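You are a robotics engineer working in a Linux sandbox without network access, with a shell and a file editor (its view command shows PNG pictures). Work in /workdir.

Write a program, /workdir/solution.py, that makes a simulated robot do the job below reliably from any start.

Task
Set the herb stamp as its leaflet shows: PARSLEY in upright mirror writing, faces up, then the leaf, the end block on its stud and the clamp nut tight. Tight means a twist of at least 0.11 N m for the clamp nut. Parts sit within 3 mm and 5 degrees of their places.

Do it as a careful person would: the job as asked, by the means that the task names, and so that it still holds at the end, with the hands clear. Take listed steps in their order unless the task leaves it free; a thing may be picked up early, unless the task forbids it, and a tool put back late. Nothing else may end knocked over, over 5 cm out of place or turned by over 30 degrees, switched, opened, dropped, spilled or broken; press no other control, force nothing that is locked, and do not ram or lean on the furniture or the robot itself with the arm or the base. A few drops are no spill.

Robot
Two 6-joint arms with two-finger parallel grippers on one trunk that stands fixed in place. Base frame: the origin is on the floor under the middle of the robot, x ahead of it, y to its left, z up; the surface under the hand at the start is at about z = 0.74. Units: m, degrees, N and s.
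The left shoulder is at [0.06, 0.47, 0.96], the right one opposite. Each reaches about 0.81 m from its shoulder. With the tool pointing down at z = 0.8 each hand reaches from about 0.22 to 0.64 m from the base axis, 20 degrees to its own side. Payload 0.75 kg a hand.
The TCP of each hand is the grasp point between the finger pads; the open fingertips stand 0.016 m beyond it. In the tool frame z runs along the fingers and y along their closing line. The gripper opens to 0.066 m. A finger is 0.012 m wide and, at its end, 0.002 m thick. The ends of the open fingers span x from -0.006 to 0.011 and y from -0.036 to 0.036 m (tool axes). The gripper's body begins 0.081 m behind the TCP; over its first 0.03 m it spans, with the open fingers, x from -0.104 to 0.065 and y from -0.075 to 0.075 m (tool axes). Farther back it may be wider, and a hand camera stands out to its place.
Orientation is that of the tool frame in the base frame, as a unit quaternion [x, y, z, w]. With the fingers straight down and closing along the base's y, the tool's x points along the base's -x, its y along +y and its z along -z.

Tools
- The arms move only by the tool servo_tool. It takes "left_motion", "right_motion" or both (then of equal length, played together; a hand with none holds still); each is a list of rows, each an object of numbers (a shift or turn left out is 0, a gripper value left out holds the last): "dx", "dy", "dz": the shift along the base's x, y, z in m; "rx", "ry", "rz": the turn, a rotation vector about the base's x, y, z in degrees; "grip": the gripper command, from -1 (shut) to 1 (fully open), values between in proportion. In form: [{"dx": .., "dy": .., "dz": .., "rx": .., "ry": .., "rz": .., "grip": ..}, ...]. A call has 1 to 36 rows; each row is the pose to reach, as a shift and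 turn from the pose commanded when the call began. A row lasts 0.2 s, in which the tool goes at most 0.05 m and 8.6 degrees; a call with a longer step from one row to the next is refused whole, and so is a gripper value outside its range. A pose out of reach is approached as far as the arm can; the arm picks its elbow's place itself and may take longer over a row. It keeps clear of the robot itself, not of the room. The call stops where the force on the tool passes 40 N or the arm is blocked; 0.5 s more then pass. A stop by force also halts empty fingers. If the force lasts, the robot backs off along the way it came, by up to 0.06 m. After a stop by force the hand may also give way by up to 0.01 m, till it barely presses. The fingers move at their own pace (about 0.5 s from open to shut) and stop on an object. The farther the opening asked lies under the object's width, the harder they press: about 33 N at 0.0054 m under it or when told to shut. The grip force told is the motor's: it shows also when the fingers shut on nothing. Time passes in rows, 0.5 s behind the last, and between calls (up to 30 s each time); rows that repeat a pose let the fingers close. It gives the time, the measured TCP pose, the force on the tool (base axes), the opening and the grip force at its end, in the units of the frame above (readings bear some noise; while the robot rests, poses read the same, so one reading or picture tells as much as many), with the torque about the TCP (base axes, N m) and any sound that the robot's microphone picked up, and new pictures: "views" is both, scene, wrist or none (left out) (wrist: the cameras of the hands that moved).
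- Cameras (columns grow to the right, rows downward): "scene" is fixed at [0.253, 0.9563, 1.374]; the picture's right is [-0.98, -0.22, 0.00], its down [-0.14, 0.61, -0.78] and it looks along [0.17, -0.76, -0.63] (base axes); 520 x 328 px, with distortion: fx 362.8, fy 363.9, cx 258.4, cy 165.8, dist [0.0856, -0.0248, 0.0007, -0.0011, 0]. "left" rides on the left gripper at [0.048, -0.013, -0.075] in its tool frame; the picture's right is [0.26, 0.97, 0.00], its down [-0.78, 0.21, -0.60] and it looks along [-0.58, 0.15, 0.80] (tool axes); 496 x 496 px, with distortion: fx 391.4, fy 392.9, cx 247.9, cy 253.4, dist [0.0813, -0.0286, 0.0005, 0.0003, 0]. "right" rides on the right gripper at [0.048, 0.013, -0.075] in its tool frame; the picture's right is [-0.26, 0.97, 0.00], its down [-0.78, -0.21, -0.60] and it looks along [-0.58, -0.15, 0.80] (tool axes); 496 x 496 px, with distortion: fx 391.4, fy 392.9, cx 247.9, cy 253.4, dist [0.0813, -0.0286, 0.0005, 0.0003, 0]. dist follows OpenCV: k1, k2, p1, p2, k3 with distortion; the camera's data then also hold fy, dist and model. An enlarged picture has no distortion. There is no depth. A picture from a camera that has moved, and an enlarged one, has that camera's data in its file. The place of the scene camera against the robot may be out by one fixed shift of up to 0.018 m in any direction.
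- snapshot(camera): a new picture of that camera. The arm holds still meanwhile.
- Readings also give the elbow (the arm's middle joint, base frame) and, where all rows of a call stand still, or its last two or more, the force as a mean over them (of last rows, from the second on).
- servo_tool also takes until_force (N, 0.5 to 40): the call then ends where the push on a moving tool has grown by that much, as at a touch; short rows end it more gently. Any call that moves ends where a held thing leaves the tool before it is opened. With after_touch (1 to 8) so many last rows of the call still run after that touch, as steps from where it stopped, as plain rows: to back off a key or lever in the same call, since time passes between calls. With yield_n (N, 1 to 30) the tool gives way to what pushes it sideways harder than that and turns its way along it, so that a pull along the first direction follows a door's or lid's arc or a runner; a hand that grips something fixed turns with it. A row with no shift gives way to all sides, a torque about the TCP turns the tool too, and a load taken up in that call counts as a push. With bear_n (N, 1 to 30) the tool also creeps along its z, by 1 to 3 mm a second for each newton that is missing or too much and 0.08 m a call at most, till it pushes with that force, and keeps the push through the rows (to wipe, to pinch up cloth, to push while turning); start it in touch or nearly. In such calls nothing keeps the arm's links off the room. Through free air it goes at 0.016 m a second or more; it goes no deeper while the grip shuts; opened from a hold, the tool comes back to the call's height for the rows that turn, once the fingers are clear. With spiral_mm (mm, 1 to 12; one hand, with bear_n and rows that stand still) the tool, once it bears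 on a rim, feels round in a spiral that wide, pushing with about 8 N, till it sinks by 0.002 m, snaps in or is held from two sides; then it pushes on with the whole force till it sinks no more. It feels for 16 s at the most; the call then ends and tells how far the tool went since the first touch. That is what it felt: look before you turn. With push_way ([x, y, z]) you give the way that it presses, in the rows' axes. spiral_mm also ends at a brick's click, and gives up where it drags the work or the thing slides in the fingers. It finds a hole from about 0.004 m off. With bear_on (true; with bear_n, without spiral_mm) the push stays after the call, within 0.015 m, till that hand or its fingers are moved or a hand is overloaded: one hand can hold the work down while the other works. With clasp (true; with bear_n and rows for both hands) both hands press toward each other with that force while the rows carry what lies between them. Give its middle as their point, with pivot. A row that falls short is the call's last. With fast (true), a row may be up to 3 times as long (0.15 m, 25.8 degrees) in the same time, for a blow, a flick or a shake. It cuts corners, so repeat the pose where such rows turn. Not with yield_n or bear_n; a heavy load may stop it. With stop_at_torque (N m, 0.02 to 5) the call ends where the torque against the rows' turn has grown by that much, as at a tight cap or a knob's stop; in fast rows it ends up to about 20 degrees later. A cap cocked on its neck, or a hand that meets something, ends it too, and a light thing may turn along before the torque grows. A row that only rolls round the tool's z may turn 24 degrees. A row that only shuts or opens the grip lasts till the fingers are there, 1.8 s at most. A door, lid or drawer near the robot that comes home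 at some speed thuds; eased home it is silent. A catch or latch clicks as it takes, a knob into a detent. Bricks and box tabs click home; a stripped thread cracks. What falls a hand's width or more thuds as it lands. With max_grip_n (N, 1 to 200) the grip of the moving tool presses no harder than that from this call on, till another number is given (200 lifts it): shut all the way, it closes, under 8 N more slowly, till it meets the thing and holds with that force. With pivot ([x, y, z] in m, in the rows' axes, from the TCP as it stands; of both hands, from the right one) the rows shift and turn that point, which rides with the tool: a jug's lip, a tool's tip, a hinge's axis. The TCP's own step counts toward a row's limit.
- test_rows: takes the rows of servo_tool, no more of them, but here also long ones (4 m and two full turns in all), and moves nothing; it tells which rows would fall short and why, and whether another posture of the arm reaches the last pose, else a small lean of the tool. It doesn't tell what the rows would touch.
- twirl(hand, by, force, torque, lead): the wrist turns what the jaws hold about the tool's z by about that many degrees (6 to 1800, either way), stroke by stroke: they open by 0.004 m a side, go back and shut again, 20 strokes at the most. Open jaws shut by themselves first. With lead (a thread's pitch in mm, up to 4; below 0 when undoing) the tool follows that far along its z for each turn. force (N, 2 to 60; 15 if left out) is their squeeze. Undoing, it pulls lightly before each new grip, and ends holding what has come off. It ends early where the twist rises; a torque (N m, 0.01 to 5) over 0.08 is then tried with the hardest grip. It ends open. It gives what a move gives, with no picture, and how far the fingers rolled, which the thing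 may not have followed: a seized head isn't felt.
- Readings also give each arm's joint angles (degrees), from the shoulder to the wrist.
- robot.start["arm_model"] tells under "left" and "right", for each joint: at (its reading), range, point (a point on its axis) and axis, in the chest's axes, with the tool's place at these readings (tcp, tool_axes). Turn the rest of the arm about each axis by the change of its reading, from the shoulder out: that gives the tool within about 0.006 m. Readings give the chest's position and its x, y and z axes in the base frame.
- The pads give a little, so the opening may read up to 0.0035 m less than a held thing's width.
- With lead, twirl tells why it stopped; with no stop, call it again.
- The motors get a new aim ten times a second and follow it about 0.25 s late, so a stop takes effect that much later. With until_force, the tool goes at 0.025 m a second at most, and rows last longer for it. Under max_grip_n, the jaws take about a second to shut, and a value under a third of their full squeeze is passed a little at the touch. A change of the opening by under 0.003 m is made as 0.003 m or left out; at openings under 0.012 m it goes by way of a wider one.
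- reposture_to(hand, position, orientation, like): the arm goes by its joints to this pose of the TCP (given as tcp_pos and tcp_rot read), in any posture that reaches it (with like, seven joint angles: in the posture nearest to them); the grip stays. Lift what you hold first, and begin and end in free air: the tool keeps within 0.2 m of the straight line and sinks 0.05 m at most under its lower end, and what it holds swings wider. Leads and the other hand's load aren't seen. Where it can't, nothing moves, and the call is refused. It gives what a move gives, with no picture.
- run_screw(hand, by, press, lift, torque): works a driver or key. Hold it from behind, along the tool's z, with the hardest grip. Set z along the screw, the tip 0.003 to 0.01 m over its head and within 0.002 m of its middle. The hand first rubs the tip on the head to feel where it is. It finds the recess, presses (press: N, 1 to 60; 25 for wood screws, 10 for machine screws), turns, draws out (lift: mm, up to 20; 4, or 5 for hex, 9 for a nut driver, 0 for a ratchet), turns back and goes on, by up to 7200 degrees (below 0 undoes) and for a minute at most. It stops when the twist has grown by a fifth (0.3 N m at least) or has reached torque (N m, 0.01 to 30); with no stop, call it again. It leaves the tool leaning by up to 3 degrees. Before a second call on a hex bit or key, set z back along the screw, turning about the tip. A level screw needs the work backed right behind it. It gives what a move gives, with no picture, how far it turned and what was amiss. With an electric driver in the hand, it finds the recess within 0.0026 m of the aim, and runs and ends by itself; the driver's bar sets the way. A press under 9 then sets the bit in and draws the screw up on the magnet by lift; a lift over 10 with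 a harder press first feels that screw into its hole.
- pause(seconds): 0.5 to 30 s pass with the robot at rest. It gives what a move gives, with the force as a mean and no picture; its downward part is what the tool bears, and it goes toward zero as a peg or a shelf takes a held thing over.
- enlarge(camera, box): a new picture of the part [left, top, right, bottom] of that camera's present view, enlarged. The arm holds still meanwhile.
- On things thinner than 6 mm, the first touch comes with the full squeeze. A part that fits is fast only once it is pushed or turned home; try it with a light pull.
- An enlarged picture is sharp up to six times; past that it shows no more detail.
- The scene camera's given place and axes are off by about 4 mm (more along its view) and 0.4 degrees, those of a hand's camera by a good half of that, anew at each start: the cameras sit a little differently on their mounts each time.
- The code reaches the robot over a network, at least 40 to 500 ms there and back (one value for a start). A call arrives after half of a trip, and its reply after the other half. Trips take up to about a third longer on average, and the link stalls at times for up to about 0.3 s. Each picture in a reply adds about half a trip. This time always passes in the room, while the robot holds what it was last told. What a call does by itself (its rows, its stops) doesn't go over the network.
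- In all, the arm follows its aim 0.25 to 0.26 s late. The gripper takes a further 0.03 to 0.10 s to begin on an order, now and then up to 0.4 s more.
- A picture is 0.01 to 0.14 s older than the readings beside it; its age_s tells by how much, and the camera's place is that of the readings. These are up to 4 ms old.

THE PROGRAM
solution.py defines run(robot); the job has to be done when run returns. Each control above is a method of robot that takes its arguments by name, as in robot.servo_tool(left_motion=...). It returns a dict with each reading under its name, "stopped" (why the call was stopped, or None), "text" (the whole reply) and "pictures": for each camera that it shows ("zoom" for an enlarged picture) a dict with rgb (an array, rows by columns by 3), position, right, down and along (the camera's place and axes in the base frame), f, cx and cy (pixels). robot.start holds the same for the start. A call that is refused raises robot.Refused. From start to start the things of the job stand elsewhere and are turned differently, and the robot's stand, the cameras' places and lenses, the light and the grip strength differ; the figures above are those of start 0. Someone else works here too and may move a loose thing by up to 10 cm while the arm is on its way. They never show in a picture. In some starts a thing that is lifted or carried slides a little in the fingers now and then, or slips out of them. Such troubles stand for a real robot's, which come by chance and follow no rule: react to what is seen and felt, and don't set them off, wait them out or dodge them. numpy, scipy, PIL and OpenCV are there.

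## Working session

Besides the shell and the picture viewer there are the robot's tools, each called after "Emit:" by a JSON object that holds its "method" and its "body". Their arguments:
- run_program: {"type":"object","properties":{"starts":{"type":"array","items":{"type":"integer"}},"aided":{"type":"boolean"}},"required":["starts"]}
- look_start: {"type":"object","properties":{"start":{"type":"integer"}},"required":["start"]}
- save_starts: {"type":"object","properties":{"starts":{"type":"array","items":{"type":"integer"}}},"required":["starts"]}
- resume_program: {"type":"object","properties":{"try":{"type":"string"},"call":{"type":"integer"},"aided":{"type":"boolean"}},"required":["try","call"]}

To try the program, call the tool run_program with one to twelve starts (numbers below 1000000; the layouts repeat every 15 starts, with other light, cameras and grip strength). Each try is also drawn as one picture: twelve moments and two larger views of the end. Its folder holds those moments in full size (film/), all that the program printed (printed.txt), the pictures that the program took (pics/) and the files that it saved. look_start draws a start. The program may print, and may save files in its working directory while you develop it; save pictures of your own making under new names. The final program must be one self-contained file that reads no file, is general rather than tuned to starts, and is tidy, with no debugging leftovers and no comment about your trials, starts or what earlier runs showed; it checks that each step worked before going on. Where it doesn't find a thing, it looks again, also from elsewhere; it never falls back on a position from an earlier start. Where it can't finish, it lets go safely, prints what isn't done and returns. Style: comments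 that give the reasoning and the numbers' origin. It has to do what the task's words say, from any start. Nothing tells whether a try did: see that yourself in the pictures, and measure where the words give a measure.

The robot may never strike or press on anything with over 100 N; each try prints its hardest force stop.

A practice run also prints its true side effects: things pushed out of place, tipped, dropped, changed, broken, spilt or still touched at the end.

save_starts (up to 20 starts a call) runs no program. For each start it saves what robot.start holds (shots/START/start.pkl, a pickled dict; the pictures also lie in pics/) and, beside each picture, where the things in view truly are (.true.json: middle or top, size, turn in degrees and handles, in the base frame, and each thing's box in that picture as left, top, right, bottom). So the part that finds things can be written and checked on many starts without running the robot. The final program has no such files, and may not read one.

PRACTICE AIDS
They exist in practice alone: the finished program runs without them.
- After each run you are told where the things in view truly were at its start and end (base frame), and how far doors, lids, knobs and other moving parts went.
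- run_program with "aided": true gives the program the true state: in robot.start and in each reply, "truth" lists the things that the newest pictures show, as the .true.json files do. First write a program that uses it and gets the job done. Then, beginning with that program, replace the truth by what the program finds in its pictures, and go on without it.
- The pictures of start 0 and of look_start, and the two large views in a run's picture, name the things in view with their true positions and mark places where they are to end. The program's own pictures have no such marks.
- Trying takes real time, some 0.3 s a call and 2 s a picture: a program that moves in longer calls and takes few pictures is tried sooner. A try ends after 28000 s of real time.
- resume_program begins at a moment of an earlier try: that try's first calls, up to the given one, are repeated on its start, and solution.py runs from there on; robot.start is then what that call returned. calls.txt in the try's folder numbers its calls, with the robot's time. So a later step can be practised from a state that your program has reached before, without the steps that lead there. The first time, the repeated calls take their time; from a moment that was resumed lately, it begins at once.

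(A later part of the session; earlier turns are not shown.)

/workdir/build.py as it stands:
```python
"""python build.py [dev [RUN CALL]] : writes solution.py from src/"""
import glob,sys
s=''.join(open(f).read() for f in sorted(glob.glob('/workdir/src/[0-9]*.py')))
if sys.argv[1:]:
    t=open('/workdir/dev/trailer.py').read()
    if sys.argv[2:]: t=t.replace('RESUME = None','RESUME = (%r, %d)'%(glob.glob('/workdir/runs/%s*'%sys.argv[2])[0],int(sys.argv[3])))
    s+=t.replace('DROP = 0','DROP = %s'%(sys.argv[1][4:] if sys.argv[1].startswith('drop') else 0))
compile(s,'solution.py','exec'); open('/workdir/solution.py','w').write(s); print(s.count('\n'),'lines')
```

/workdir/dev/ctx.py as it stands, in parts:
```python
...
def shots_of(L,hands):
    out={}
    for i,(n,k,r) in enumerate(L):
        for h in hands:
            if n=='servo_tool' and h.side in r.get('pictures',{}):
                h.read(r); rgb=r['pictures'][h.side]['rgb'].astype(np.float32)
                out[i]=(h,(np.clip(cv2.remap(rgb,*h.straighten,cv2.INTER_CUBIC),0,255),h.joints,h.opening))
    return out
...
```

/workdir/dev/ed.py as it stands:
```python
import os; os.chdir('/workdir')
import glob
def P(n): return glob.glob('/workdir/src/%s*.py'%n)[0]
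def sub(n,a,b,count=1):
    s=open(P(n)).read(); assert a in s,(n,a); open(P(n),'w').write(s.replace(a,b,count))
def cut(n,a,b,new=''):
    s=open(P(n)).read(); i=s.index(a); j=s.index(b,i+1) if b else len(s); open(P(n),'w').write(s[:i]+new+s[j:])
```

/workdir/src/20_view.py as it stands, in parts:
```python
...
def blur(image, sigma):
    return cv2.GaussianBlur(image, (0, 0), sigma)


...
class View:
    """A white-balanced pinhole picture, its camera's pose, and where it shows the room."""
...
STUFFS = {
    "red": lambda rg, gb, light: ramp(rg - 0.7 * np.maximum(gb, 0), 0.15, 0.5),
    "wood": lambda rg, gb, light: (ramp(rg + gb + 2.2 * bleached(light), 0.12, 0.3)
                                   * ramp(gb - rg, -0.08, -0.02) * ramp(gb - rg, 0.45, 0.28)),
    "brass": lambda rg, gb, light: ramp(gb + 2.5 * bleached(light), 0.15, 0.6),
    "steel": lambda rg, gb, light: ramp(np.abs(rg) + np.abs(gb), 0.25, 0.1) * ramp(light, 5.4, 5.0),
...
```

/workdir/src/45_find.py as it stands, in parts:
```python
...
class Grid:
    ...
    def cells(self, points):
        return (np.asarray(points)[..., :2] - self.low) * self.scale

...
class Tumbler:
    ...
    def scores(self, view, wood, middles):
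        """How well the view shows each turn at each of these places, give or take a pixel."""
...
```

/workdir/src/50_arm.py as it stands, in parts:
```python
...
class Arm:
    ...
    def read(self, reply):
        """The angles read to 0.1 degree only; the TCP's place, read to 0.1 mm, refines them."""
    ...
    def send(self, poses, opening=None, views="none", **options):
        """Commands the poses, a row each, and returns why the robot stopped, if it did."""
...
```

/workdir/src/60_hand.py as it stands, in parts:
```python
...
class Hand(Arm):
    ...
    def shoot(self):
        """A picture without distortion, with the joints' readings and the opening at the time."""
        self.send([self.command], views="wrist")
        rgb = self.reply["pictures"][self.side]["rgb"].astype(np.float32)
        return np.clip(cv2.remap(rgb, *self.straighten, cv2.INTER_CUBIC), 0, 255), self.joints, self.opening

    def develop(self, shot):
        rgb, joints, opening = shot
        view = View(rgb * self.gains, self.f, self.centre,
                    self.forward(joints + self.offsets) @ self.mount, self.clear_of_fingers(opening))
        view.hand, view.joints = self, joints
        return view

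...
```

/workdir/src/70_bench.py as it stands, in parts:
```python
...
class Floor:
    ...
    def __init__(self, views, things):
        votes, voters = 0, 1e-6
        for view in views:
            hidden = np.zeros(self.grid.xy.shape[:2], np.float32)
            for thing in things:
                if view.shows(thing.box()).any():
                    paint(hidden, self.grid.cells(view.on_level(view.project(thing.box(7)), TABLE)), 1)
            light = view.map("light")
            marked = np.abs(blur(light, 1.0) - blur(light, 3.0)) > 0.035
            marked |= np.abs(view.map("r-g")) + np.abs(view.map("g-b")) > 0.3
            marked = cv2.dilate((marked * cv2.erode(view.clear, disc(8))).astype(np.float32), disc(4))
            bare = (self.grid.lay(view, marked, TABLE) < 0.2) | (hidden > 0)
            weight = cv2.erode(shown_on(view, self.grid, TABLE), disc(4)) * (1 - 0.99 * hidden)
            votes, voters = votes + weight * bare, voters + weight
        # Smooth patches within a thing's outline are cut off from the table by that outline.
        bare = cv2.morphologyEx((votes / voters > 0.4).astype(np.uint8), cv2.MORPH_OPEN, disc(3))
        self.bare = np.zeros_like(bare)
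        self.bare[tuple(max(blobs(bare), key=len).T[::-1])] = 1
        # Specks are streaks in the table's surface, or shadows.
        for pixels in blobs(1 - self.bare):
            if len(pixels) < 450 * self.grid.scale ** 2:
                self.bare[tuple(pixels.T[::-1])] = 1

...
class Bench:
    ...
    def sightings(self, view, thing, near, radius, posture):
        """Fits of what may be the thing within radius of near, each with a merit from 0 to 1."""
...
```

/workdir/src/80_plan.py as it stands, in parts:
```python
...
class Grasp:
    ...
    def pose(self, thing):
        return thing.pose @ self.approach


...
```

```bash
cd /workdir; cat src/20_view* ; cat src/45_find*
```

```text
# ---------------------------------------------------------------------------------------------
# Pictures
# ---------------------------------------------------------------------------------------------

def blur(image, sigma):
    return cv2.GaussianBlur(image, (0, 0), sigma)


def disc(radius):
    return cv2.getStructuringElement(cv2.MORPH_ELLIPSE, (2 * int(radius) + 1,) * 2)


def ramp(x, zero, one):
    return np.clip((x - zero) / (one - zero), 0, 1).astype(np.float32)


def sample(image, uv):
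    """The image's values at the places uv, of any shape (..., 2); zero outside it."""
    flat = np.asarray(uv, np.float32).reshape(-1, 2)
    count = len(flat)
    grid = np.resize(flat, (count // 1024 + 1, 1024, 2))
    values = cv2.remap(image, grid, None, cv2.INTER_LINEAR).reshape(-1, *image.shape[2:])
    return values[:count].reshape(np.shape(uv)[:-1] + image.shape[2:])


def blobs(mask):
    """Each connected patch of the mask, as an array of its pixels (column, row)."""
    count, labels, stats, _ = cv2.connectedComponentsWithStats(mask.astype(np.uint8))
    for k in range(1, count):
        x, y, w, h = stats[k, :4]
        yield np.argwhere(labels[y:y + h, x:x + w] == k)[:, ::-1] + (x, y)


class View:
    """A white-balanced pinhole picture, its camera's pose, and where it shows the room."""

    def __init__(self, rgb, f, centre, pose, clear):
        self.rgb, self.f, self.centre, self.pose, self.clear = rgb, f, np.array(centre), pose, clear
        self.eye = pose[:3, 3]
        self.maps, self.blocks = {}, None

    def project(self, points):
        local = (np.asarray(points) - self.eye) @ self.pose[:3, :3]
        return self.f * local[..., :2] / np.maximum(local[..., 2:], 1.0) + self.centre

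    def ray(self, uv):
        uv = (np.asarray(uv, float) - self.centre) / self.f
        return unit(np.concatenate([uv, np.ones_like(uv[..., :1])], -1) @ self.pose[:3, :3].T)

    def on_level(self, uv, z):
        """Where the rays through uv meet the height z."""
        way = self.ray(uv)
        return self.eye + way * (z - self.eye[2]) / np.minimum(way[..., 2:], -0.05)

    def scale_at(self, point):
        """Pixels per millimetre."""
        return self.f / np.linalg.norm(point - self.eye)

    def shows(self, points):
        return sample(self.clear, self.project(points)) > 0.99

    def patch(self, point, radius, scale):
        """The view turned toward the point and cut to that radius, at so many pixels per mm."""
        axes = turn(swing(self.pose[:3, 2], point - self.eye)) @ self.pose[:3, :3]
        half = int(radius * scale)
        patch = View(None, scale * np.linalg.norm(point - self.eye), (half, half),
                     frame(axes, self.eye), None)
        lens = [np.array([[v.f, 0, v.centre[0]], [0, v.f, v.centre[1]], [0, 0, 1]])
                for v in (self, patch)]
        warp = lens[0] @ self.pose[:3, :3].T @ axes @ np.linalg.inv(lens[1])
        shrink = self.scale_at(point) / scale
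        source = blur(self.rgb, 0.4 * shrink) if shrink > 1.5 else self.rgb
        size, flags = (2 * half + 1,) * 2, cv2.INTER_LINEAR | cv2.WARP_INVERSE_MAP
        patch.rgb = cv2.warpPerspective(source, warp, size, flags=flags,
                                        borderMode=cv2.BORDER_REPLICATE)
        patch.clear = cv2.warpPerspective(self.clear, warp, size, flags=flags)
        return patch

    def map(self, stuff):
        """How much each pixel looks like "red", "wood", "brass" or "steel", from 0 to 1."""
        if not self.maps:
            r, g, b = np.log(blur(self.rgb, 0.7) + 10).transpose(2, 0, 1)
            self.maps = {"r-g": r - g, "g-b": g - b, "light": (r + g + b) / 3}
        if stuff not in self.maps:
            self.maps[stuff] = STUFFS[stuff](self.maps["r-g"], self.maps["g-b"], self.maps["light"])
        return self.maps[stuff]


def bleached(light):
    """Wood and brass that face a lamp lose their colour as they near white."""
    return np.maximum(light - 5.3, 0)


# Of the logarithms of red over green, green over blue, and brightness, with bounds read off the
# hands' pictures. The blocks' wood is yellower than the letter board's, and paler than brass.
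STUFFS = {
    "red": lambda rg, gb, light: ramp(rg - 0.7 * np.maximum(gb, 0), 0.15, 0.5),
    "wood": lambda rg, gb, light: (ramp(rg + gb + 2.2 * bleached(light), 0.12, 0.3)
                                   * ramp(gb - rg, -0.08, -0.02) * ramp(gb - rg, 0.45, 0.28)),
    "brass": lambda rg, gb, light: ramp(gb + 2.5 * bleached(light), 0.15, 0.6),
    "steel": lambda rg, gb, light: ramp(np.abs(rg) + np.abs(gb), 0.25, 0.1) * ramp(light, 5.4, 5.0),
}


# ---------------------------------------------------------------------------------------------
# Finding things in pictures
# ---------------------------------------------------------------------------------------------

class Grid:
    """A level raster over the table: columns run along x, rows along y."""

    def __init__(self, low, high, scale):
        self.low, self.scale = np.array(low[:2], float), scale
        self.xy = np.dstack(np.meshgrid(*(np.arange(a, b + 1e-6, 1 / scale)
                                          for a, b in zip(low[:2], high[:2]))))

    def points(self, z):
        return np.dstack([self.xy, np.full(self.xy.shape[:2], z)])

    def cells(self, points):
        return (np.asarray(points)[..., :2] - self.low) * self.scale

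    def lay(self, view, image, z):
        """The view's image, laid on the level z."""
        shrink = view.scale_at(self.points(z).mean((0, 1))) / self.scale
        return sample(blur(image, 0.4 * shrink) if shrink > 1.5 else image, view.project(self.points(z)))


def around(point, radius, scale):
    return Grid(np.asarray(point[:2]) - radius, np.asarray(point[:2]) + radius, scale)


def paint(image, cells, value):
    cv2.fillConvexPoly(image, cv2.convexHull(np.round(cells).astype(np.int32)), float(value))


def correlation(a, b):
    a, b = a - a.mean(), b - b.mean()
    return float(a @ b / (np.linalg.norm(a) * np.linalg.norm(b) + 1e-6))


def face_likeness(view, block, pose, screens=()):
    """How well the red in the picture matches the block's glyph, from -1 to 1."""
    grid = Grid((-8, -10.5), (8, 10.5), 3.0)
    spots = grid.points(block.body).reshape(-1, 3)
    red = np.maximum(block.behind_face(spots, apply(inverse(pose), view.eye)), block.raised(spots[:, :2]))
    red = blur(red.reshape(grid.xy.shape[:2]), 3.0 * max(1.0 / view.scale_at(pose[:3, 3]), 0.2)).ravel()
    points = apply(pose, spots)
    shown = view.shows(points) & ~screened(view, points, screens, 1.0)
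    if shown.mean() < (0.25 if screens else 0.6):
        return 0.0
    return correlation(red[shown], sample(view.map("r-g"), view.project(points[shown])))


class FaceReader:
    """Tells which glyph a red patch is, by trying each in every turn."""
    # Pixels per millimetre, half a face's diagonal, and how far a patch's middle may be from the face's.
    scale, radius, play = 1.5, 14, 2

    def __init__(self):
        self.tries = list(itertools.product(BLOCKS.values(), range(0, 360, 10)))
        spots = around((0, 0), self.radius, self.scale).xy
        turned = [spots @ turn(EZ * yaw)[:2, :2] for _, yaw in self.tries]
        self.glyphs = np.array([blur(block.raised(xy), 0.8) for (block, _), xy in zip(self.tries, turned)])
        self.tops = np.array([(np.abs(xy) < (8.5, 11.5)).all(2).ravel() for xy in turned], np.float32)

    def guesses(self, view, point):
        """The likeliest blocks and poses, for a glyph whose flanks' middle is about at point."""
        grid = around(point, self.radius + self.play, self.scale)
        windows = np.lib.stride_tricks.sliding_window_view(
            grid.lay(view, view.map("r-g"), point[2]), self.glyphs.shape[1:])
        flat = windows.reshape(-1, self.tops.shape[1])
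        # Seen aslant, the red flanks widen the strokes.
        slant = (view.eye - point)[1::-1] / (view.eye[2] - point[2]) * Block.relief / 2 * self.scale
        glyphs = np.max([np.roll(self.glyphs, np.round(k * slant).astype(int), (1, 2))
                         for k in (-1, 0, 1)], 0).reshape(len(self.tries), -1)
        area = self.tops.sum(1, keepdims=True)
        glyphs = unit(self.tops * (glyphs - (glyphs * self.tops).sum(1, keepdims=True) / area))
        spread = self.tops @ flat.T ** 2 - (self.tops @ flat.T) ** 2 / area
        scores = glyphs @ flat.T / np.sqrt(np.maximum(spread, 0) + 0.1)
        taken = []
        for k in np.argsort(-scores.max(1)):
            block, yaw = self.tries[k]
            if scores[k].max() < max(0.5, scores.max() - 0.12) or len(taken) == 3:
                return
            if not any(block is b and abs(wrap(yaw - y)) < 45 for b, y in taken):
                taken.append((block, yaw))
                row, column = np.unravel_index(scores[k].argmax(), windows.shape[:2])
                x, y = point[:2] + np.array([column, row]) / self.scale - self.play
                yield block, frame(turn(EZ * yaw), (x, y, point[2] - Block.body - Block.relief / 2))

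    def standing_blocks(self, view):
        """Fits of the blocks that stand face up in the view."""
        found = []
        for pixels in blobs(view.map("red") * view.clear > 0.35):
            point = view.on_level(pixels.mean(0), TABLE + 30)
            size = np.ptp(view.on_level(pixels, TABLE + 30), axis=0)[:2]
            # A glyph is 11 to 20 mm across. It can't be read from under 30 degrees above the table.
            if not 9 < size.max() < 34 or view.eye[2] - point[2] < 0.5 * np.linalg.norm(view.eye - point):
                continue
            # The middle of a glyph's convex hull is close to the middle of its block.
            hull = cv2.moments(cv2.convexHull(pixels.astype(np.float32)))
            if hull["m00"] < 20:
                continue
            point = view.on_level(np.array([hull["m10"], hull["m01"]]) / hull["m00"], TABLE + 30)
            fits = []
            for block, pose in self.guesses(view, point):
                patch = view.patch(point - 12 * EZ, 34, np.clip(1.5 * view.scale_at(point), 2, 4))
                fits.append(fit_shape(patch, block, pose, (10, 10, 8, 3, 3, 10), reach=4.0))
                fits[-1].merit = face_likeness(view, block, fits[-1].pose)
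            found += sorted(fits, key=lambda fit: -fit.merit)[:1]
        return found


def edge_field(rgb):
    """The picture's edges, as cosine and sine of twice their direction, at most 1 strong."""
    colour = np.log(blur(rgb, 0.8) + 20) @ CHANNELS
    dx, dy = (cv2.Sobel(colour, -1, *d) / 4 for d in ((1, 0), (0, 1)))
    field = np.dstack([(dx * dx - dy * dy).sum(2), (2 * dx * dy).sum(2)])
    return field / ((dx * dx + dy * dy).sum(2, keepdims=True) + 0.07 ** 2)


def shown_on(view, grid, z):
    """Where the view shows the level z, and steeply enough to be of use."""
    way = unit(view.eye - grid.points(z))
    return cv2.erode(grid.lay(view, view.clear, z), disc(2)) * ramp(way[..., 2], 0.45, 0.6)


def search(view, shape, rest, near, radius, count):
    """The poses (rest, turned and shifted) near a point where the view best shows the top face."""
    edges = shape.edges(apply(inverse(rest), 1e4 * EZ), 0.5)
    points, outward = apply(rest, edges[:, :3]), edges[:, 6:9] @ rest[:3, :3].T
    z = np.median(points[:, 2])
    level = (np.abs(points[:, 2] - z) < 1) & (edges[:, 9] != HOLE)
    points, outward = points[level] * (1, 1, 0), outward[level]
    reach = np.linalg.norm(points, axis=1).max()
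    rough = around(near, radius + reach + 8, 0.2)
    shown = rough.xy[shown_on(view, rough, z) > 0.3]
    if len(shown) < 20:
        return []
    grid = Grid(shown.min(0) - 15, shown.max(0) + 15, 0.7 if reach < 50 else 0.4)
    # The top has its outline's edges, is of the right stuff, and is plain within.
    field = edge_field(grid.lay(view, view.rgb, z))
    fill = 0.4 * (grid.lay(view, view.map(shape.stuff), z) - 1) - 0.4 * np.linalg.norm(field, axis=2)
    maps = cv2.split(np.dstack([field, fill + 0.15]) * shown_on(view, grid, z)[..., None])
    half, scores = int(reach * grid.scale) + 2, []
    yaws = np.arange(0, shape.symmetry, np.degrees(2.5 / grid.scale / reach))
    for yaw in yaws:
        cells = np.round((points @ turn(EZ * yaw).T)[:, :2] * grid.scale).astype(np.int32) + half
        angle = 2 * (np.arctan2(outward[:, 1], outward[:, 0]) + np.radians(yaw))
        cosine, sine, inside = np.zeros((3, 2 * half + 1, 2 * half + 1), np.float32)
        np.add.at(cosine, (cells[:, 1], cells[:, 0]), np.cos(angle) / len(cells))
        np.add.at(sine, (cells[:, 1], cells[:, 0]), np.sin(angle) / len(cells))
        paint(inside, cells, 1)
        inside = cv2.erode(inside, disc(2))
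        scores.append(sum(cv2.filter2D(image, -1, kernel, borderType=cv2.BORDER_CONSTANT)
                          for image, kernel in zip(maps, (cosine, sine, inside / inside.sum()))))
    best, turns, found = np.max(scores, 0), np.argmax(scores, 0), []
    best[np.linalg.norm(grid.xy - near[:2], axis=2) > radius] = 0
    while len(found) < count and best.max() > 0.2:
        cell = np.unravel_index(best.argmax(), best.shape)
        found.append(frame(turn(EZ * yaws[turns[cell]]), (*grid.xy[cell], 0)) @ rest)
        best[np.linalg.norm(grid.xy - grid.xy[cell], axis=2) < 6] = 0
    return found


class Tumbler:
    """Finds bare blocks that lie any way, by trying every turn at every place in all views at once."""
    # Pixels per millimetre, the pixels that take in half a block's diagonal, and the side in
    # millimetres of a piece of table that is small enough to be seen from one direction.
    scale, half, tile = 0.8, 17, 34

    def __init__(self):
        # A block at rest lies on a face or on an edge, so one of its axes is level.
        arc = np.radians(np.arange(0, 90, 11.25))
        ups = [np.roll((np.cos(angle), np.sin(angle), 0), k) for k in range(3) for angle in arc]
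        self.turns = np.array([turn(EZ * yaw) @ turn(swing(up, EZ)) for up in ups for yaw in range(0, 360, 10)])
        size, rows = np.array([*Block.high[:2], Block.body / 2]), []
        for k, si, sj in itertools.product(range(3), (-1, 1), (-1, 1)):
            along, ni, nj = np.roll(np.eye(3), -k, 0) * [[1], [si], [sj]]
            rows += [(size * (ni + nj) + t * along, along, ni, nj) for t in np.arange(1.5 - size[k], size[k] - 1, 1.6)]
        # For each turn: the edge points with their directions and their two faces' normals, points
        # that fill the body, and how far the lowest corner is under the middle.
        self.edges = np.einsum("tij,pkj->ktpi", self.turns, np.array(rows)).astype(np.float32)
        self.core = np.einsum("tij,pj->tpi", self.turns, size * list(itertools.product((-0.6, 0, 0.6), repeat=3)))
        self.depth = np.abs(self.turns[:, 2]) @ size

    def templates(self, axes):
        """For a far camera with these axes, what each turn shows: its edge field and its filling."""
        def scatter(points, values):
            column, row = np.moveaxis(np.round(points[..., :2] * self.scale).astype(int) + self.half, -1, 0)
            cells = (np.arange(len(points))[:, None] * side + row) * side + column
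            return np.bincount(cells.ravel(), values.ravel(), len(points) * side ** 2).reshape(len(points), -1)

        (at, along, ni, nj), core, side = self.edges @ axes.astype(np.float32), self.core @ axes, 2 * self.half + 1
        facing = (ni[..., 2] < -0.1).astype(int) + (nj[..., 2] < -0.1)
        weight = np.choose(facing, (0, 1.0, 0.5)) * np.linalg.norm(along[..., :2], axis=2)
        weight /= weight.sum(1, keepdims=True)
        twice = 2 * np.arctan2(along[..., 1], along[..., 0])
        return np.hstack([scatter(at, -weight * np.cos(twice)), scatter(at, -weight * np.sin(twice)),
                          scatter(core, np.full(core.shape[:2], 1 / core.shape[1]))]).astype(np.float32)

    def scores(self, view, wood, middles):
        """How well the view shows each turn at each of these places, give or take a pixel."""
        patch = view.patch((middles.min(0) + middles.max(0)) / 2, 60, 2 * self.scale)
        rays = patch.eye + 300 * patch.ray(np.dstack(np.meshgrid(*map(np.arange, patch.clear.shape))))
        # A block has its outline's edges, and is wooden and plain within.
        field = edge_field(patch.rgb)
        fill = 0.6 * (sample(wood, view.project(rays)) - 1) - 0.3 * np.linalg.norm(field, axis=2) + 0.1
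        maps = blur(np.dstack([field, fill]), 1.6)
        windows = np.lib.stride_tricks.sliding_window_view(
            (maps * patch.clear[..., None])[::2, ::2].astype(np.float32), (2 * self.half + 1,) * 2, (0, 1))
        cells = np.clip(np.round(patch.project(middles) / 2).astype(int) - self.half, 1, len(windows) - 2)
        low, high = cells.min(0) - 1, cells.max(0) + 2
        windows = windows[low[1]:high[1], low[0]:high[0]]
        scores = windows.reshape(-1, windows[0, 0].size) @ self.templates(patch.pose[:3, :3]).T
        scores = maximum_filter(scores.reshape(*windows.shape[:2], -1), (3, 3, 1))
        return scores[cells[:, 1] - low[1], cells[:, 0] - low[0]]

    def guesses(self, views, woods, middles):
        """The likeliest poses with their middles among those given. woods tell for each view
        where it shows wood that may be the block's."""
        shown, votes = [], 0
        for view, wood in zip(views, woods):
            uv, way = view.project(middles), unit(view.eye - middles)
            shown.append((sample(cv2.erode(view.clear, disc(10), borderValue=0), uv) > 0.99) & (way[:, 2] > 0.55))
            votes = votes + shown[-1] * sample(blur(wood, 5), uv)
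        wooden = votes > 0.6 * np.maximum(np.sum(shown, 0), 1)
        middles, shown, found = middles[wooden], np.array(shown)[:, wooden], []
        tiles = middles[:, :2] // self.tile @ (1000, 1)
        for inside in (tiles == tile for tile in np.unique(tiles)):
            total = sum(shows[:, None] * self.scores(view, wood, middles[inside])
                        for view, wood, shows in zip(views, woods, shown[:, inside]) if shows.any())
            total /= shown[:, inside].sum(0)[:, None] + 0.5
            # One view doesn't tell the height, so a block is taken to lie on the table if it can.
            gap = middles[inside, 2:] - self.depth - TABLE
            total -= 0.001 * np.abs(gap) + (gap < -5)
            for _ in range(3):
                place, k = np.unravel_index(total.argmax(), total.shape)
                found.append((total[place, k], frame(self.turns[k], middles[inside][place]) @ shift(z=-Block.body / 2)))
                total[:, (np.abs(np.einsum("tij,ij->tj", self.turns, self.turns[k])) > 0.94).all(1)] = 0
        return [pose for _, pose in sorted(found, key=lambda pair: -pair[0])]


def resting(shape, up):
    """The shape's pose on the table, over the origin, when its direction up points upward."""
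    R = turn(swing(up, EZ))
    box = corners(shape.low, shape.high) @ R.T
    return frame(R, (*-box.mean(0)[:2], TABLE - box[:, 2].min()))


def middle_of(shape, pose):
    return apply(pose, (shape.low + shape.high) / 2)


def close_up(view, shape, pose, margin=15):
    """The part of the view round the shape, enlarged so that its edges are a few pixels wide."""
    middle = middle_of(shape, pose)
    if shape is HOLDER:
        return view
    return view.patch(middle, np.linalg.norm(shape.high - shape.low) / 2 + margin,
                      np.clip(1.5 * view.scale_at(middle), 1.5, 4.5))


def track(view, shape, pose, slack, radius, screens=()):
    """The best fit of a shape that may have shifted by up to radius from that pose."""
    patch, middle = close_up(view, shape, pose, radius + 8), middle_of(shape, pose)
    edges, _ = seen_edges(patch, shape, pose, 1.5 * shape.step, screens)
    starts = [pose]
    if len(edges) >= 12:
        points, _, normal = edges_in_picture(patch, pose, edges)
        twice = np.c_[normal[:, 0] ** 2 - normal[:, 1] ** 2, 2 * normal.prod(1)]
        field = blur(edge_field(patch.rgb) * patch.clear[..., None], 1.5)
        across = turn(swing(view.pose[:3, 2], middle - view.eye)) @ view.pose[:3, :2]
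        shifts = around((0, 0), radius, 1.6).xy.reshape(-1, 2) @ across.T
        scores = (sample(field, patch.project(points + shifts[:, None])) * twice).sum((1, 2))
        for _ in range(3):
            best = shifts[scores.argmax()]
            scores[np.linalg.norm(shifts - best, axis=1) < 2.5] = -np.inf
            starts.append(shift(*best) @ pose)
    fits = [fit_shape(patch, shape, start, slack, pose, screens=screens) for start in starts]
    return max(fits, key=lambda fit: (fit.borne_out, fit.support * min(fit.seen, 0.5 + 0.2 * fit.seen)))
```

```bash
cd /workdir; sed -n 1,45p src/10_geometry.py; grep -n "\.map(\|\.maps\|shot\b\|shots\b" src/*.py | cut -c1-170; grep -n "\.maps" dev/*.py | cut -c1-100; cp tmp/re/trace.txt tmp/trace_before.txt
```

```text
"""Sets the herb stamp: PARSLEY and the leaf in the holder, the end block on its stud, the nut tight.

The arms read their poses some degrees wrong. So the table is first looked over with both hands'
cameras, and the joints' errors are worked out from blocks that are seen from several places.
Then the program goes round a loop (Job.step): from what it has seen it decides what is to be done
next, does it, and looks whether it worked. The holder is drawn to where one arm can fill it. A part
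that is out of that arm's reach, or lies on its side, is first brought upright to a free spot. Every
close approach is corrected by the hand's camera, and the last millimetres go by feel.
"""
import itertools

import cv2
import numpy as np
from scipy.ndimage import maximum_filter
from scipy.spatial.transform import Rotation


class Trouble(Exception):
    """A step went wrong in a way that another look and another try may mend."""


class Defeat(Exception):
    """The job can't be finished."""


# ---------------------------------------------------------------------------------------------
# Geometry. Lengths are in millimetres and angles in degrees; poses are 4 x 4 matrices.
# ---------------------------------------------------------------------------------------------

EX, EY, EZ = np.eye(3)
# The table's height, as the task gives it. The calibration ties the arms' heights to it.
TABLE = 740.0


def unit(v):
    return v / np.maximum(np.linalg.norm(v, axis=-1, keepdims=True), 1e-12)


def turn(rotvec):
    return cv2.Rodrigues(np.radians(np.asarray(rotvec, float)))[0]


def rotvec_of(R):
    return Rotation.from_matrix(R).as_rotvec(degrees=True)

src/20_view.py:42:        self.maps, self.blocks = {}, None
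src/20_view.py:83:        if not self.maps:
src/20_view.py:85:            self.maps = {"r-g": r - g, "g-b": g - b, "light": (r + g + b) / 3}
src/20_view.py:86:        if stuff not in self.maps:
src/20_view.py:87:            self.maps[stuff] = STUFFS[stuff](self.maps["r-g"], self.maps["g-b"], self.maps["light"])
src/20_view.py:88:        return self.maps[stuff]
src/45_find.py:50:    return correlation(red[shown], sample(view.map("r-g"), view.project(points[shown])))
src/45_find.py:69:            grid.lay(view, view.map("r-g"), point[2]), self.glyphs.shape[1:])
src/45_find.py:93:        for pixels in blobs(view.map("red") * view.clear > 0.35):
src/45_find.py:142:    fill = 0.4 * (grid.lay(view, view.map(shape.stuff), z) - 1) - 0.4 * np.linalg.norm(field, axis=2)
src/60_hand.py:150:    def develop(self, shot):
src/60_hand.py:151:        rgb, joints, opening = shot
src/60_hand.py:160:    def calibrate_camera(self, shots):
src/60_hand.py:164:        mean = np.mean([shot[0] for shot in shots], axis=0)
src/70_bench.py:62:            light = view.map("light")
src/70_bench.py:64:            marked |= np.abs(view.map("r-g")) + np.abs(view.map("g-b")) > 0.3
src/70_bench.py:108:    return ramp(sample(view.map(shape.stuff), view.project(np.vstack([top, box]))).mean(), 0.15, 0.4)
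src/70_bench.py:117:        return (sample(view.map("red"), view.project(apply(pose, relief[~hidden]))) - 0.1).sum()
src/70_bench.py:209:            woods.append(cv2.morphologyEx(np.maximum(view.map("wood"), view.map("red")), cv2.MORPH_CLOSE, disc(3)))
src/90_job.py:29:        shots = []
src/90_job.py:32:            shots.append((hand, hand.shoot()))
src/90_job.py:33:        return shots
src/90_job.py:35:    def calibrate(self, shots):
src/90_job.py:36:        for hand, shot in shots:
src/90_job.py:37:            view = hand.develop(shot)
src/90_job.py:40:        if shots and self.calibration.sightings:
src/90_job.py:52:        bench, shots = self.bench, self.look_over(MIDDLE, radius, height)
src/90_job.py:55:                hand.calibrate_camera([shot for taker, shot in shots if taker is hand])
src/90_job.py:56:            self.calibrate(shots)
src/90_job.py:59:        views = [hand.develop(shot) for hand, shot in shots]
src/90_job.py:91:            views += [hand.develop(shot) for hand, shot in self.look_over(near, span, height)]
dev/sv7.py:15:for o in out: o[-1].rgb=o[-1].rgb.astype(np.float16); o[-1].clear=o[-1].clear.astype(n
```

```bash
cd /workdir; cat src/65_calibrate.py; grep -n "\.view\b" src/*.py | cut -c1-160
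```

```text
class Calibration:
    """Finds what the joints' readings are off by, from blocks that were seen from several places.

    A block that has not moved must come out at one place, at its known height, in every view."""
    # The task gives 2 to 6 degrees for the hand; most of that is in the wrist's soft joints.
    spread = np.array([1.2, 1.0, 1.0, 3.0, 3.0, 1.5])

    def __init__(self, hands):
        self.hands, self.sightings, self.places = hands, [], {}

    def add(self, view, fit, landmark):
        top = apply(fit.pose, EZ * Block.body)
        self.sightings.append((view.hand, view.joints, apply(inverse(view.pose), top), landmark))

    def solve(self):
        landmarks = list(dict.fromkeys(sighting[3] for sighting in self.sightings))
        size = 12 + 3 * len(landmarks)
        for width in (30.0, 10.0, 4.0, 3.0, 3.0):
            places, slopes, sharpness = [], [], []
            for hand, joints, seen, _ in self.sightings:
                q = joints + hand.offsets
                camera = hand.forward(q) @ hand.mount
                places.append(apply(camera, seen))
                slopes.append(np.stack([apply(hand.forward(q + 0.01 * e) @ hand.mount, seen) - places[-1]
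                                        for e in np.eye(6)], 1) * 100)
                # A block's direction is known far better than its distance.
                way, far = unit(places[-1] - camera[:3, 3]), np.linalg.norm(seen)
                along = np.outer(way, way)
                sharpness.append((np.eye(3) - along) / (0.6 + 0.002 * far) + along / (0.6 + 0.02 * far))
            middles = {mark: np.median([p for p, s in zip(places, self.sightings) if s[3] == mark], axis=0)
                       for mark in landmarks} if width == 30.0 else middles
            normal, pull = np.zeros((size, size)), np.zeros(size)

            def count(rows, miss):
                weight = 1 / (1 + miss @ miss / width ** 2)
                normal[...] += weight * rows.T @ rows
                pull[...] -= weight * rows.T @ miss

            for (hand, _, _, mark), place, slope, sharp in zip(self.sightings, places, slopes, sharpness):
                rows, h, m = np.zeros((3, size)), 6 * self.hands.index(hand), 12 + 3 * landmarks.index(mark)
                rows[:, h:h + 6], rows[:, m:m + 3] = slope, -np.eye(3)
                count(sharp @ rows, sharp @ (place - middles[mark]))
            for k, mark in enumerate(landmarks):
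                level, doubt = mark.level
                count(np.eye(size)[None, 14 + 3 * k] / doubt, (middles[mark][2:] - level - Block.body) / doubt)
            prior = np.r_[1 / self.spread ** 2, 1 / self.spread ** 2, np.full(size - 12, 1e-6)]
            pull[:12] -= prior[:12] * np.r_[self.hands[0].offsets, self.hands[1].offsets]
            covariance = np.linalg.inv(normal + np.diag(prior))
            step = covariance @ pull
            for k, hand in enumerate(self.hands):
                hand.offsets = hand.offsets + step[6 * k:6 * k + 6]
                hand.offset_doubt = covariance[6 * k:6 * k + 6, 6 * k:6 * k + 6]
            middles = {mark: middles[mark] + step[12 + 3 * k:15 + 3 * k] for k, mark in enumerate(landmarks)}
        self.places = middles
src/70_bench.py:280:                    fit.view = view
src/70_bench.py:296:        weight = max(fit.merit for fit in group) + 0.03 * (len({fit.view for fit in group}) - 1)
```

```bash
cd /workdir/dev; cat > _e.py <<'E'
from ed import *
sub('10','import itertools\n','import functools\nimport itertools\n')
sub('20','''        self.eye = pose[:3, 3]
        self.maps, self.blocks = {}, None
''','''        self.eye, self.blocks = pose[:3, 3], None
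''')
sub('20','''    def map(self, stuff):
        """How much each pixel looks like "red", "wood", "brass" or "steel", from 0 to 1."""
        if not self.maps:
            r, g, b = np.log(blur(self.rgb, 0.7) + 10).transpose(2, 0, 1)
            self.maps = {"r-g": r - g, "g-b": g - b, "light": (r + g + b) / 3}
        if stuff not in self.maps:
            self.maps[stuff] = STUFFS[stuff](self.maps["r-g"], self.maps["g-b"], self.maps["light"])
        return self.maps[stuff]
''','''    @functools.lru_cache(maxsize=4)
    def tones(self):
        """They take 3 MB, so they are kept only for the views that were last asked."""
        r, g, b = np.log(blur(self.rgb, 0.7) + 10).transpose(2, 0, 1)
        return {"r-g": r - g, "g-b": g - b, "light": (r + g + b) / 3}

    def map(self, name):
        """One of the tones, or how much each pixel looks like one of the STUFFS, from 0 to 1."""
        return STUFFS[name](*self.tones().values()) if name in STUFFS else self.tones()[name]
''')
sub('45','''    half, scores = int(reach * grid.scale) + 2, []
    yaws = np.arange(0, shape.symmetry, np.degrees(2.5 / grid.scale / reach))
    for yaw in yaws:
''','''    half, best, yaws, found = int(reach * grid.scale) + 2, 0, 0, []
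    for yaw in np.arange(0, shape.symmetry, np.degrees(2.5 / grid.scale / reach)):
''')
sub('45','''        scores.append(sum(cv2.filter2D(image, -1, kernel, borderType=cv2.BORDER_CONSTANT)
                          for image, kernel in zip(maps, (cosine, sine, inside / inside.sum()))))
    best, turns, found = np.max(scores, 0), np.argmax(scores, 0), []
''','''        score = sum(cv2.filter2D(image, -1, kernel, borderType=cv2.BORDER_CONSTANT)
                    for image, kernel in zip(maps, (cosine, sine, inside / inside.sum())))
        best, yaws = np.maximum(score, best), np.where(score > best, yaw, yaws)
''')
sub('45','yaws[turns[cell]]','yaws[cell]')
sub('45','''            return np.bincount(cells.ravel(), values.ravel(), len(points) * side ** 2).reshape(len(points), -1)
''','''            sums = np.bincount(cells.ravel(), values.ravel(), len(points) * side ** 2)
            return sums.reshape(len(points), -1).astype(np.float32)
''')
sub('45','''1 / core.shape[1]))]).astype(np.float32)''','''1 / core.shape[1]))])''')
sub('45','''        where it shows wood that may be the block's."""
        shown, votes = [], 0
''','''        where it shows wood that may be the block's. Going strip by strip saves memory."""
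        strips = middles[:, 1] // (4 * self.tile)
        found = [pair for strip in np.unique(strips) for pair in self.scored(views, woods, middles[strips == strip])]
        return [pose for _, pose in sorted(found, key=lambda pair: -pair[0])]

    def scored(self, views, woods, middles):
        """The three best poses in each tile that looks wooden, with their scores."""
        shown, votes = [], 0
''')
sub('45','''> 0.94).all(1)] = 0
        return [pose for _, pose in sorted(found, key=lambda pair: -pair[0])]
''','''> 0.94).all(1)] = 0
        return found
''')
sub('60','''        """A picture without distortion, with the joints' readings and the opening at the time."""
        self.send([self.command], views="wrist")
        rgb = self.reply["pictures"][self.side]["rgb"].astype(np.float32)
        return np.clip(cv2.remap(rgb, *self.straighten, cv2.INTER_CUBIC), 0, 255), self.joints, self.opening
''','''        """A picture, with the joints' readings and the opening at the time."""
        self.send([self.command], views="wrist")
        return self.reply["pictures"][self.side]["rgb"], self.joints, self.opening

    def undistorted(self, rgb):
        return np.clip(cv2.remap(rgb.astype(np.float32), *self.straighten, cv2.INTER_CUBIC), 0, 255)
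''')
sub('60','View(rgb * self.gains, self.f','View(self.undistorted(rgb) * self.gains, self.f')
sub('60','mean = np.mean([shot[0] for shot in shots], axis=0)','mean = sum(self.undistorted(shot[0]) for shot in shots) / len(shots)')
sub('70','''            for view in views:
                for fit in self.sightings(view, thing, near, radius, posture):
                    fit.view = view
''','''            for k, view in enumerate(views):
                for fit in self.sightings(view, thing, near, radius, posture):
                    fit.picture = k
''')
sub('70','{fit.view for fit in group}','{fit.picture for fit in group}')
E
python _e.py; python - <<'E'
s=open('ctx.py').read()
s=s.replace("""h.read(r); rgb=r['pictures'][h.side]['rgb'].astype(np.float32)
                out[i]=(h,(np.clip(cv2.remap(rgb,*h.straighten,cv2.INTER_CUBIC),0,255),h.joints,h.opening))""","""h.read(r); out[i]=(h,(r['pictures'][h.side]['rgb'],h.joints,h.opening))""")
open('ctx.py','w').write(s)
E
grep -n "class Fit" -A14 ../src/30_fit.py; OMP_NUM_THREADS=1 python mem.py 058_start290 70; diff ../tmp/trace_before.txt ../tmp/re/trace.txt | head
```

```text
124:class Fit:
125-    """A shape's pose in one picture. support is the share of its seen edges that were found.
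126-    evidence tells for each kind of edge whether it is there (above 0), absent or out of sight (0).
127-    A search adds its merit, from 0 to 1."""
128-
129-    def __init__(self, shape, pose, support=0.0, seen=0.0, evidence=(0,) * len(KINDS)):
130-        self.shape, self.pose, self.support, self.seen = shape, pose, support, seen
131-        self.evidence, self.merit = evidence, 0.0
132-
133-    @property
134-    def borne_out(self):
135-        """A block's outline doesn't tell its glyph, nor do the holder's sides a shift along them."""
136-        telling = self.evidence[GLYPH] + self.evidence[END] + self.evidence[STUD]
137-        return self.support > self.shape.least_support and self.seen > 0.06 and telling > -0.02
138-
imports 90.935296
log 185.106432
212 ['_wrapreduction', 'max', 'guesses', 'standing_blocks', 'standing', 'calibrate', 'survey']
241 ['undistorted', 'develop', 'survey', 'work', 'run', 'run']
274 ['_wrapreduction', 'max', 'guesses', 'standing_blocks', 'standing', 'sightings', 'candidates']
303 ['vstack', 'tumbled', 'candidates', 'find_fallen', 'survey', 'work', 'run']
332 ['hstack', 'templates', 'scores', '<genexpr>', 'scored', 'guesses', 'tumbled']
359 ['hstack', 'templates', 'scores', '<genexpr>', 'scored', 'guesses', 'tumbled']
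384 ['scores', '<genexpr>', 'scored', 'guesses', 'tumbled', 'candidates', 'find_fallen']
calls 70 sim 242 real 143 cpu 149
end SystemExit('end of log')
final 257.908736 peak 386.212
78c78
<   69 PRINT calls 70 sim 242 real 132 cpu 136
---
>   69 PRINT calls 70 sim 242 real 143 cpu 149
```

```bash
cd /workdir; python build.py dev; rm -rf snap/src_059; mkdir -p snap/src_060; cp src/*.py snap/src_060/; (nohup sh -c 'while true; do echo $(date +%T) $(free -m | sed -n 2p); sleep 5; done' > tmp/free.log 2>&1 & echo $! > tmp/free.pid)
```

```text
2640 lines
```

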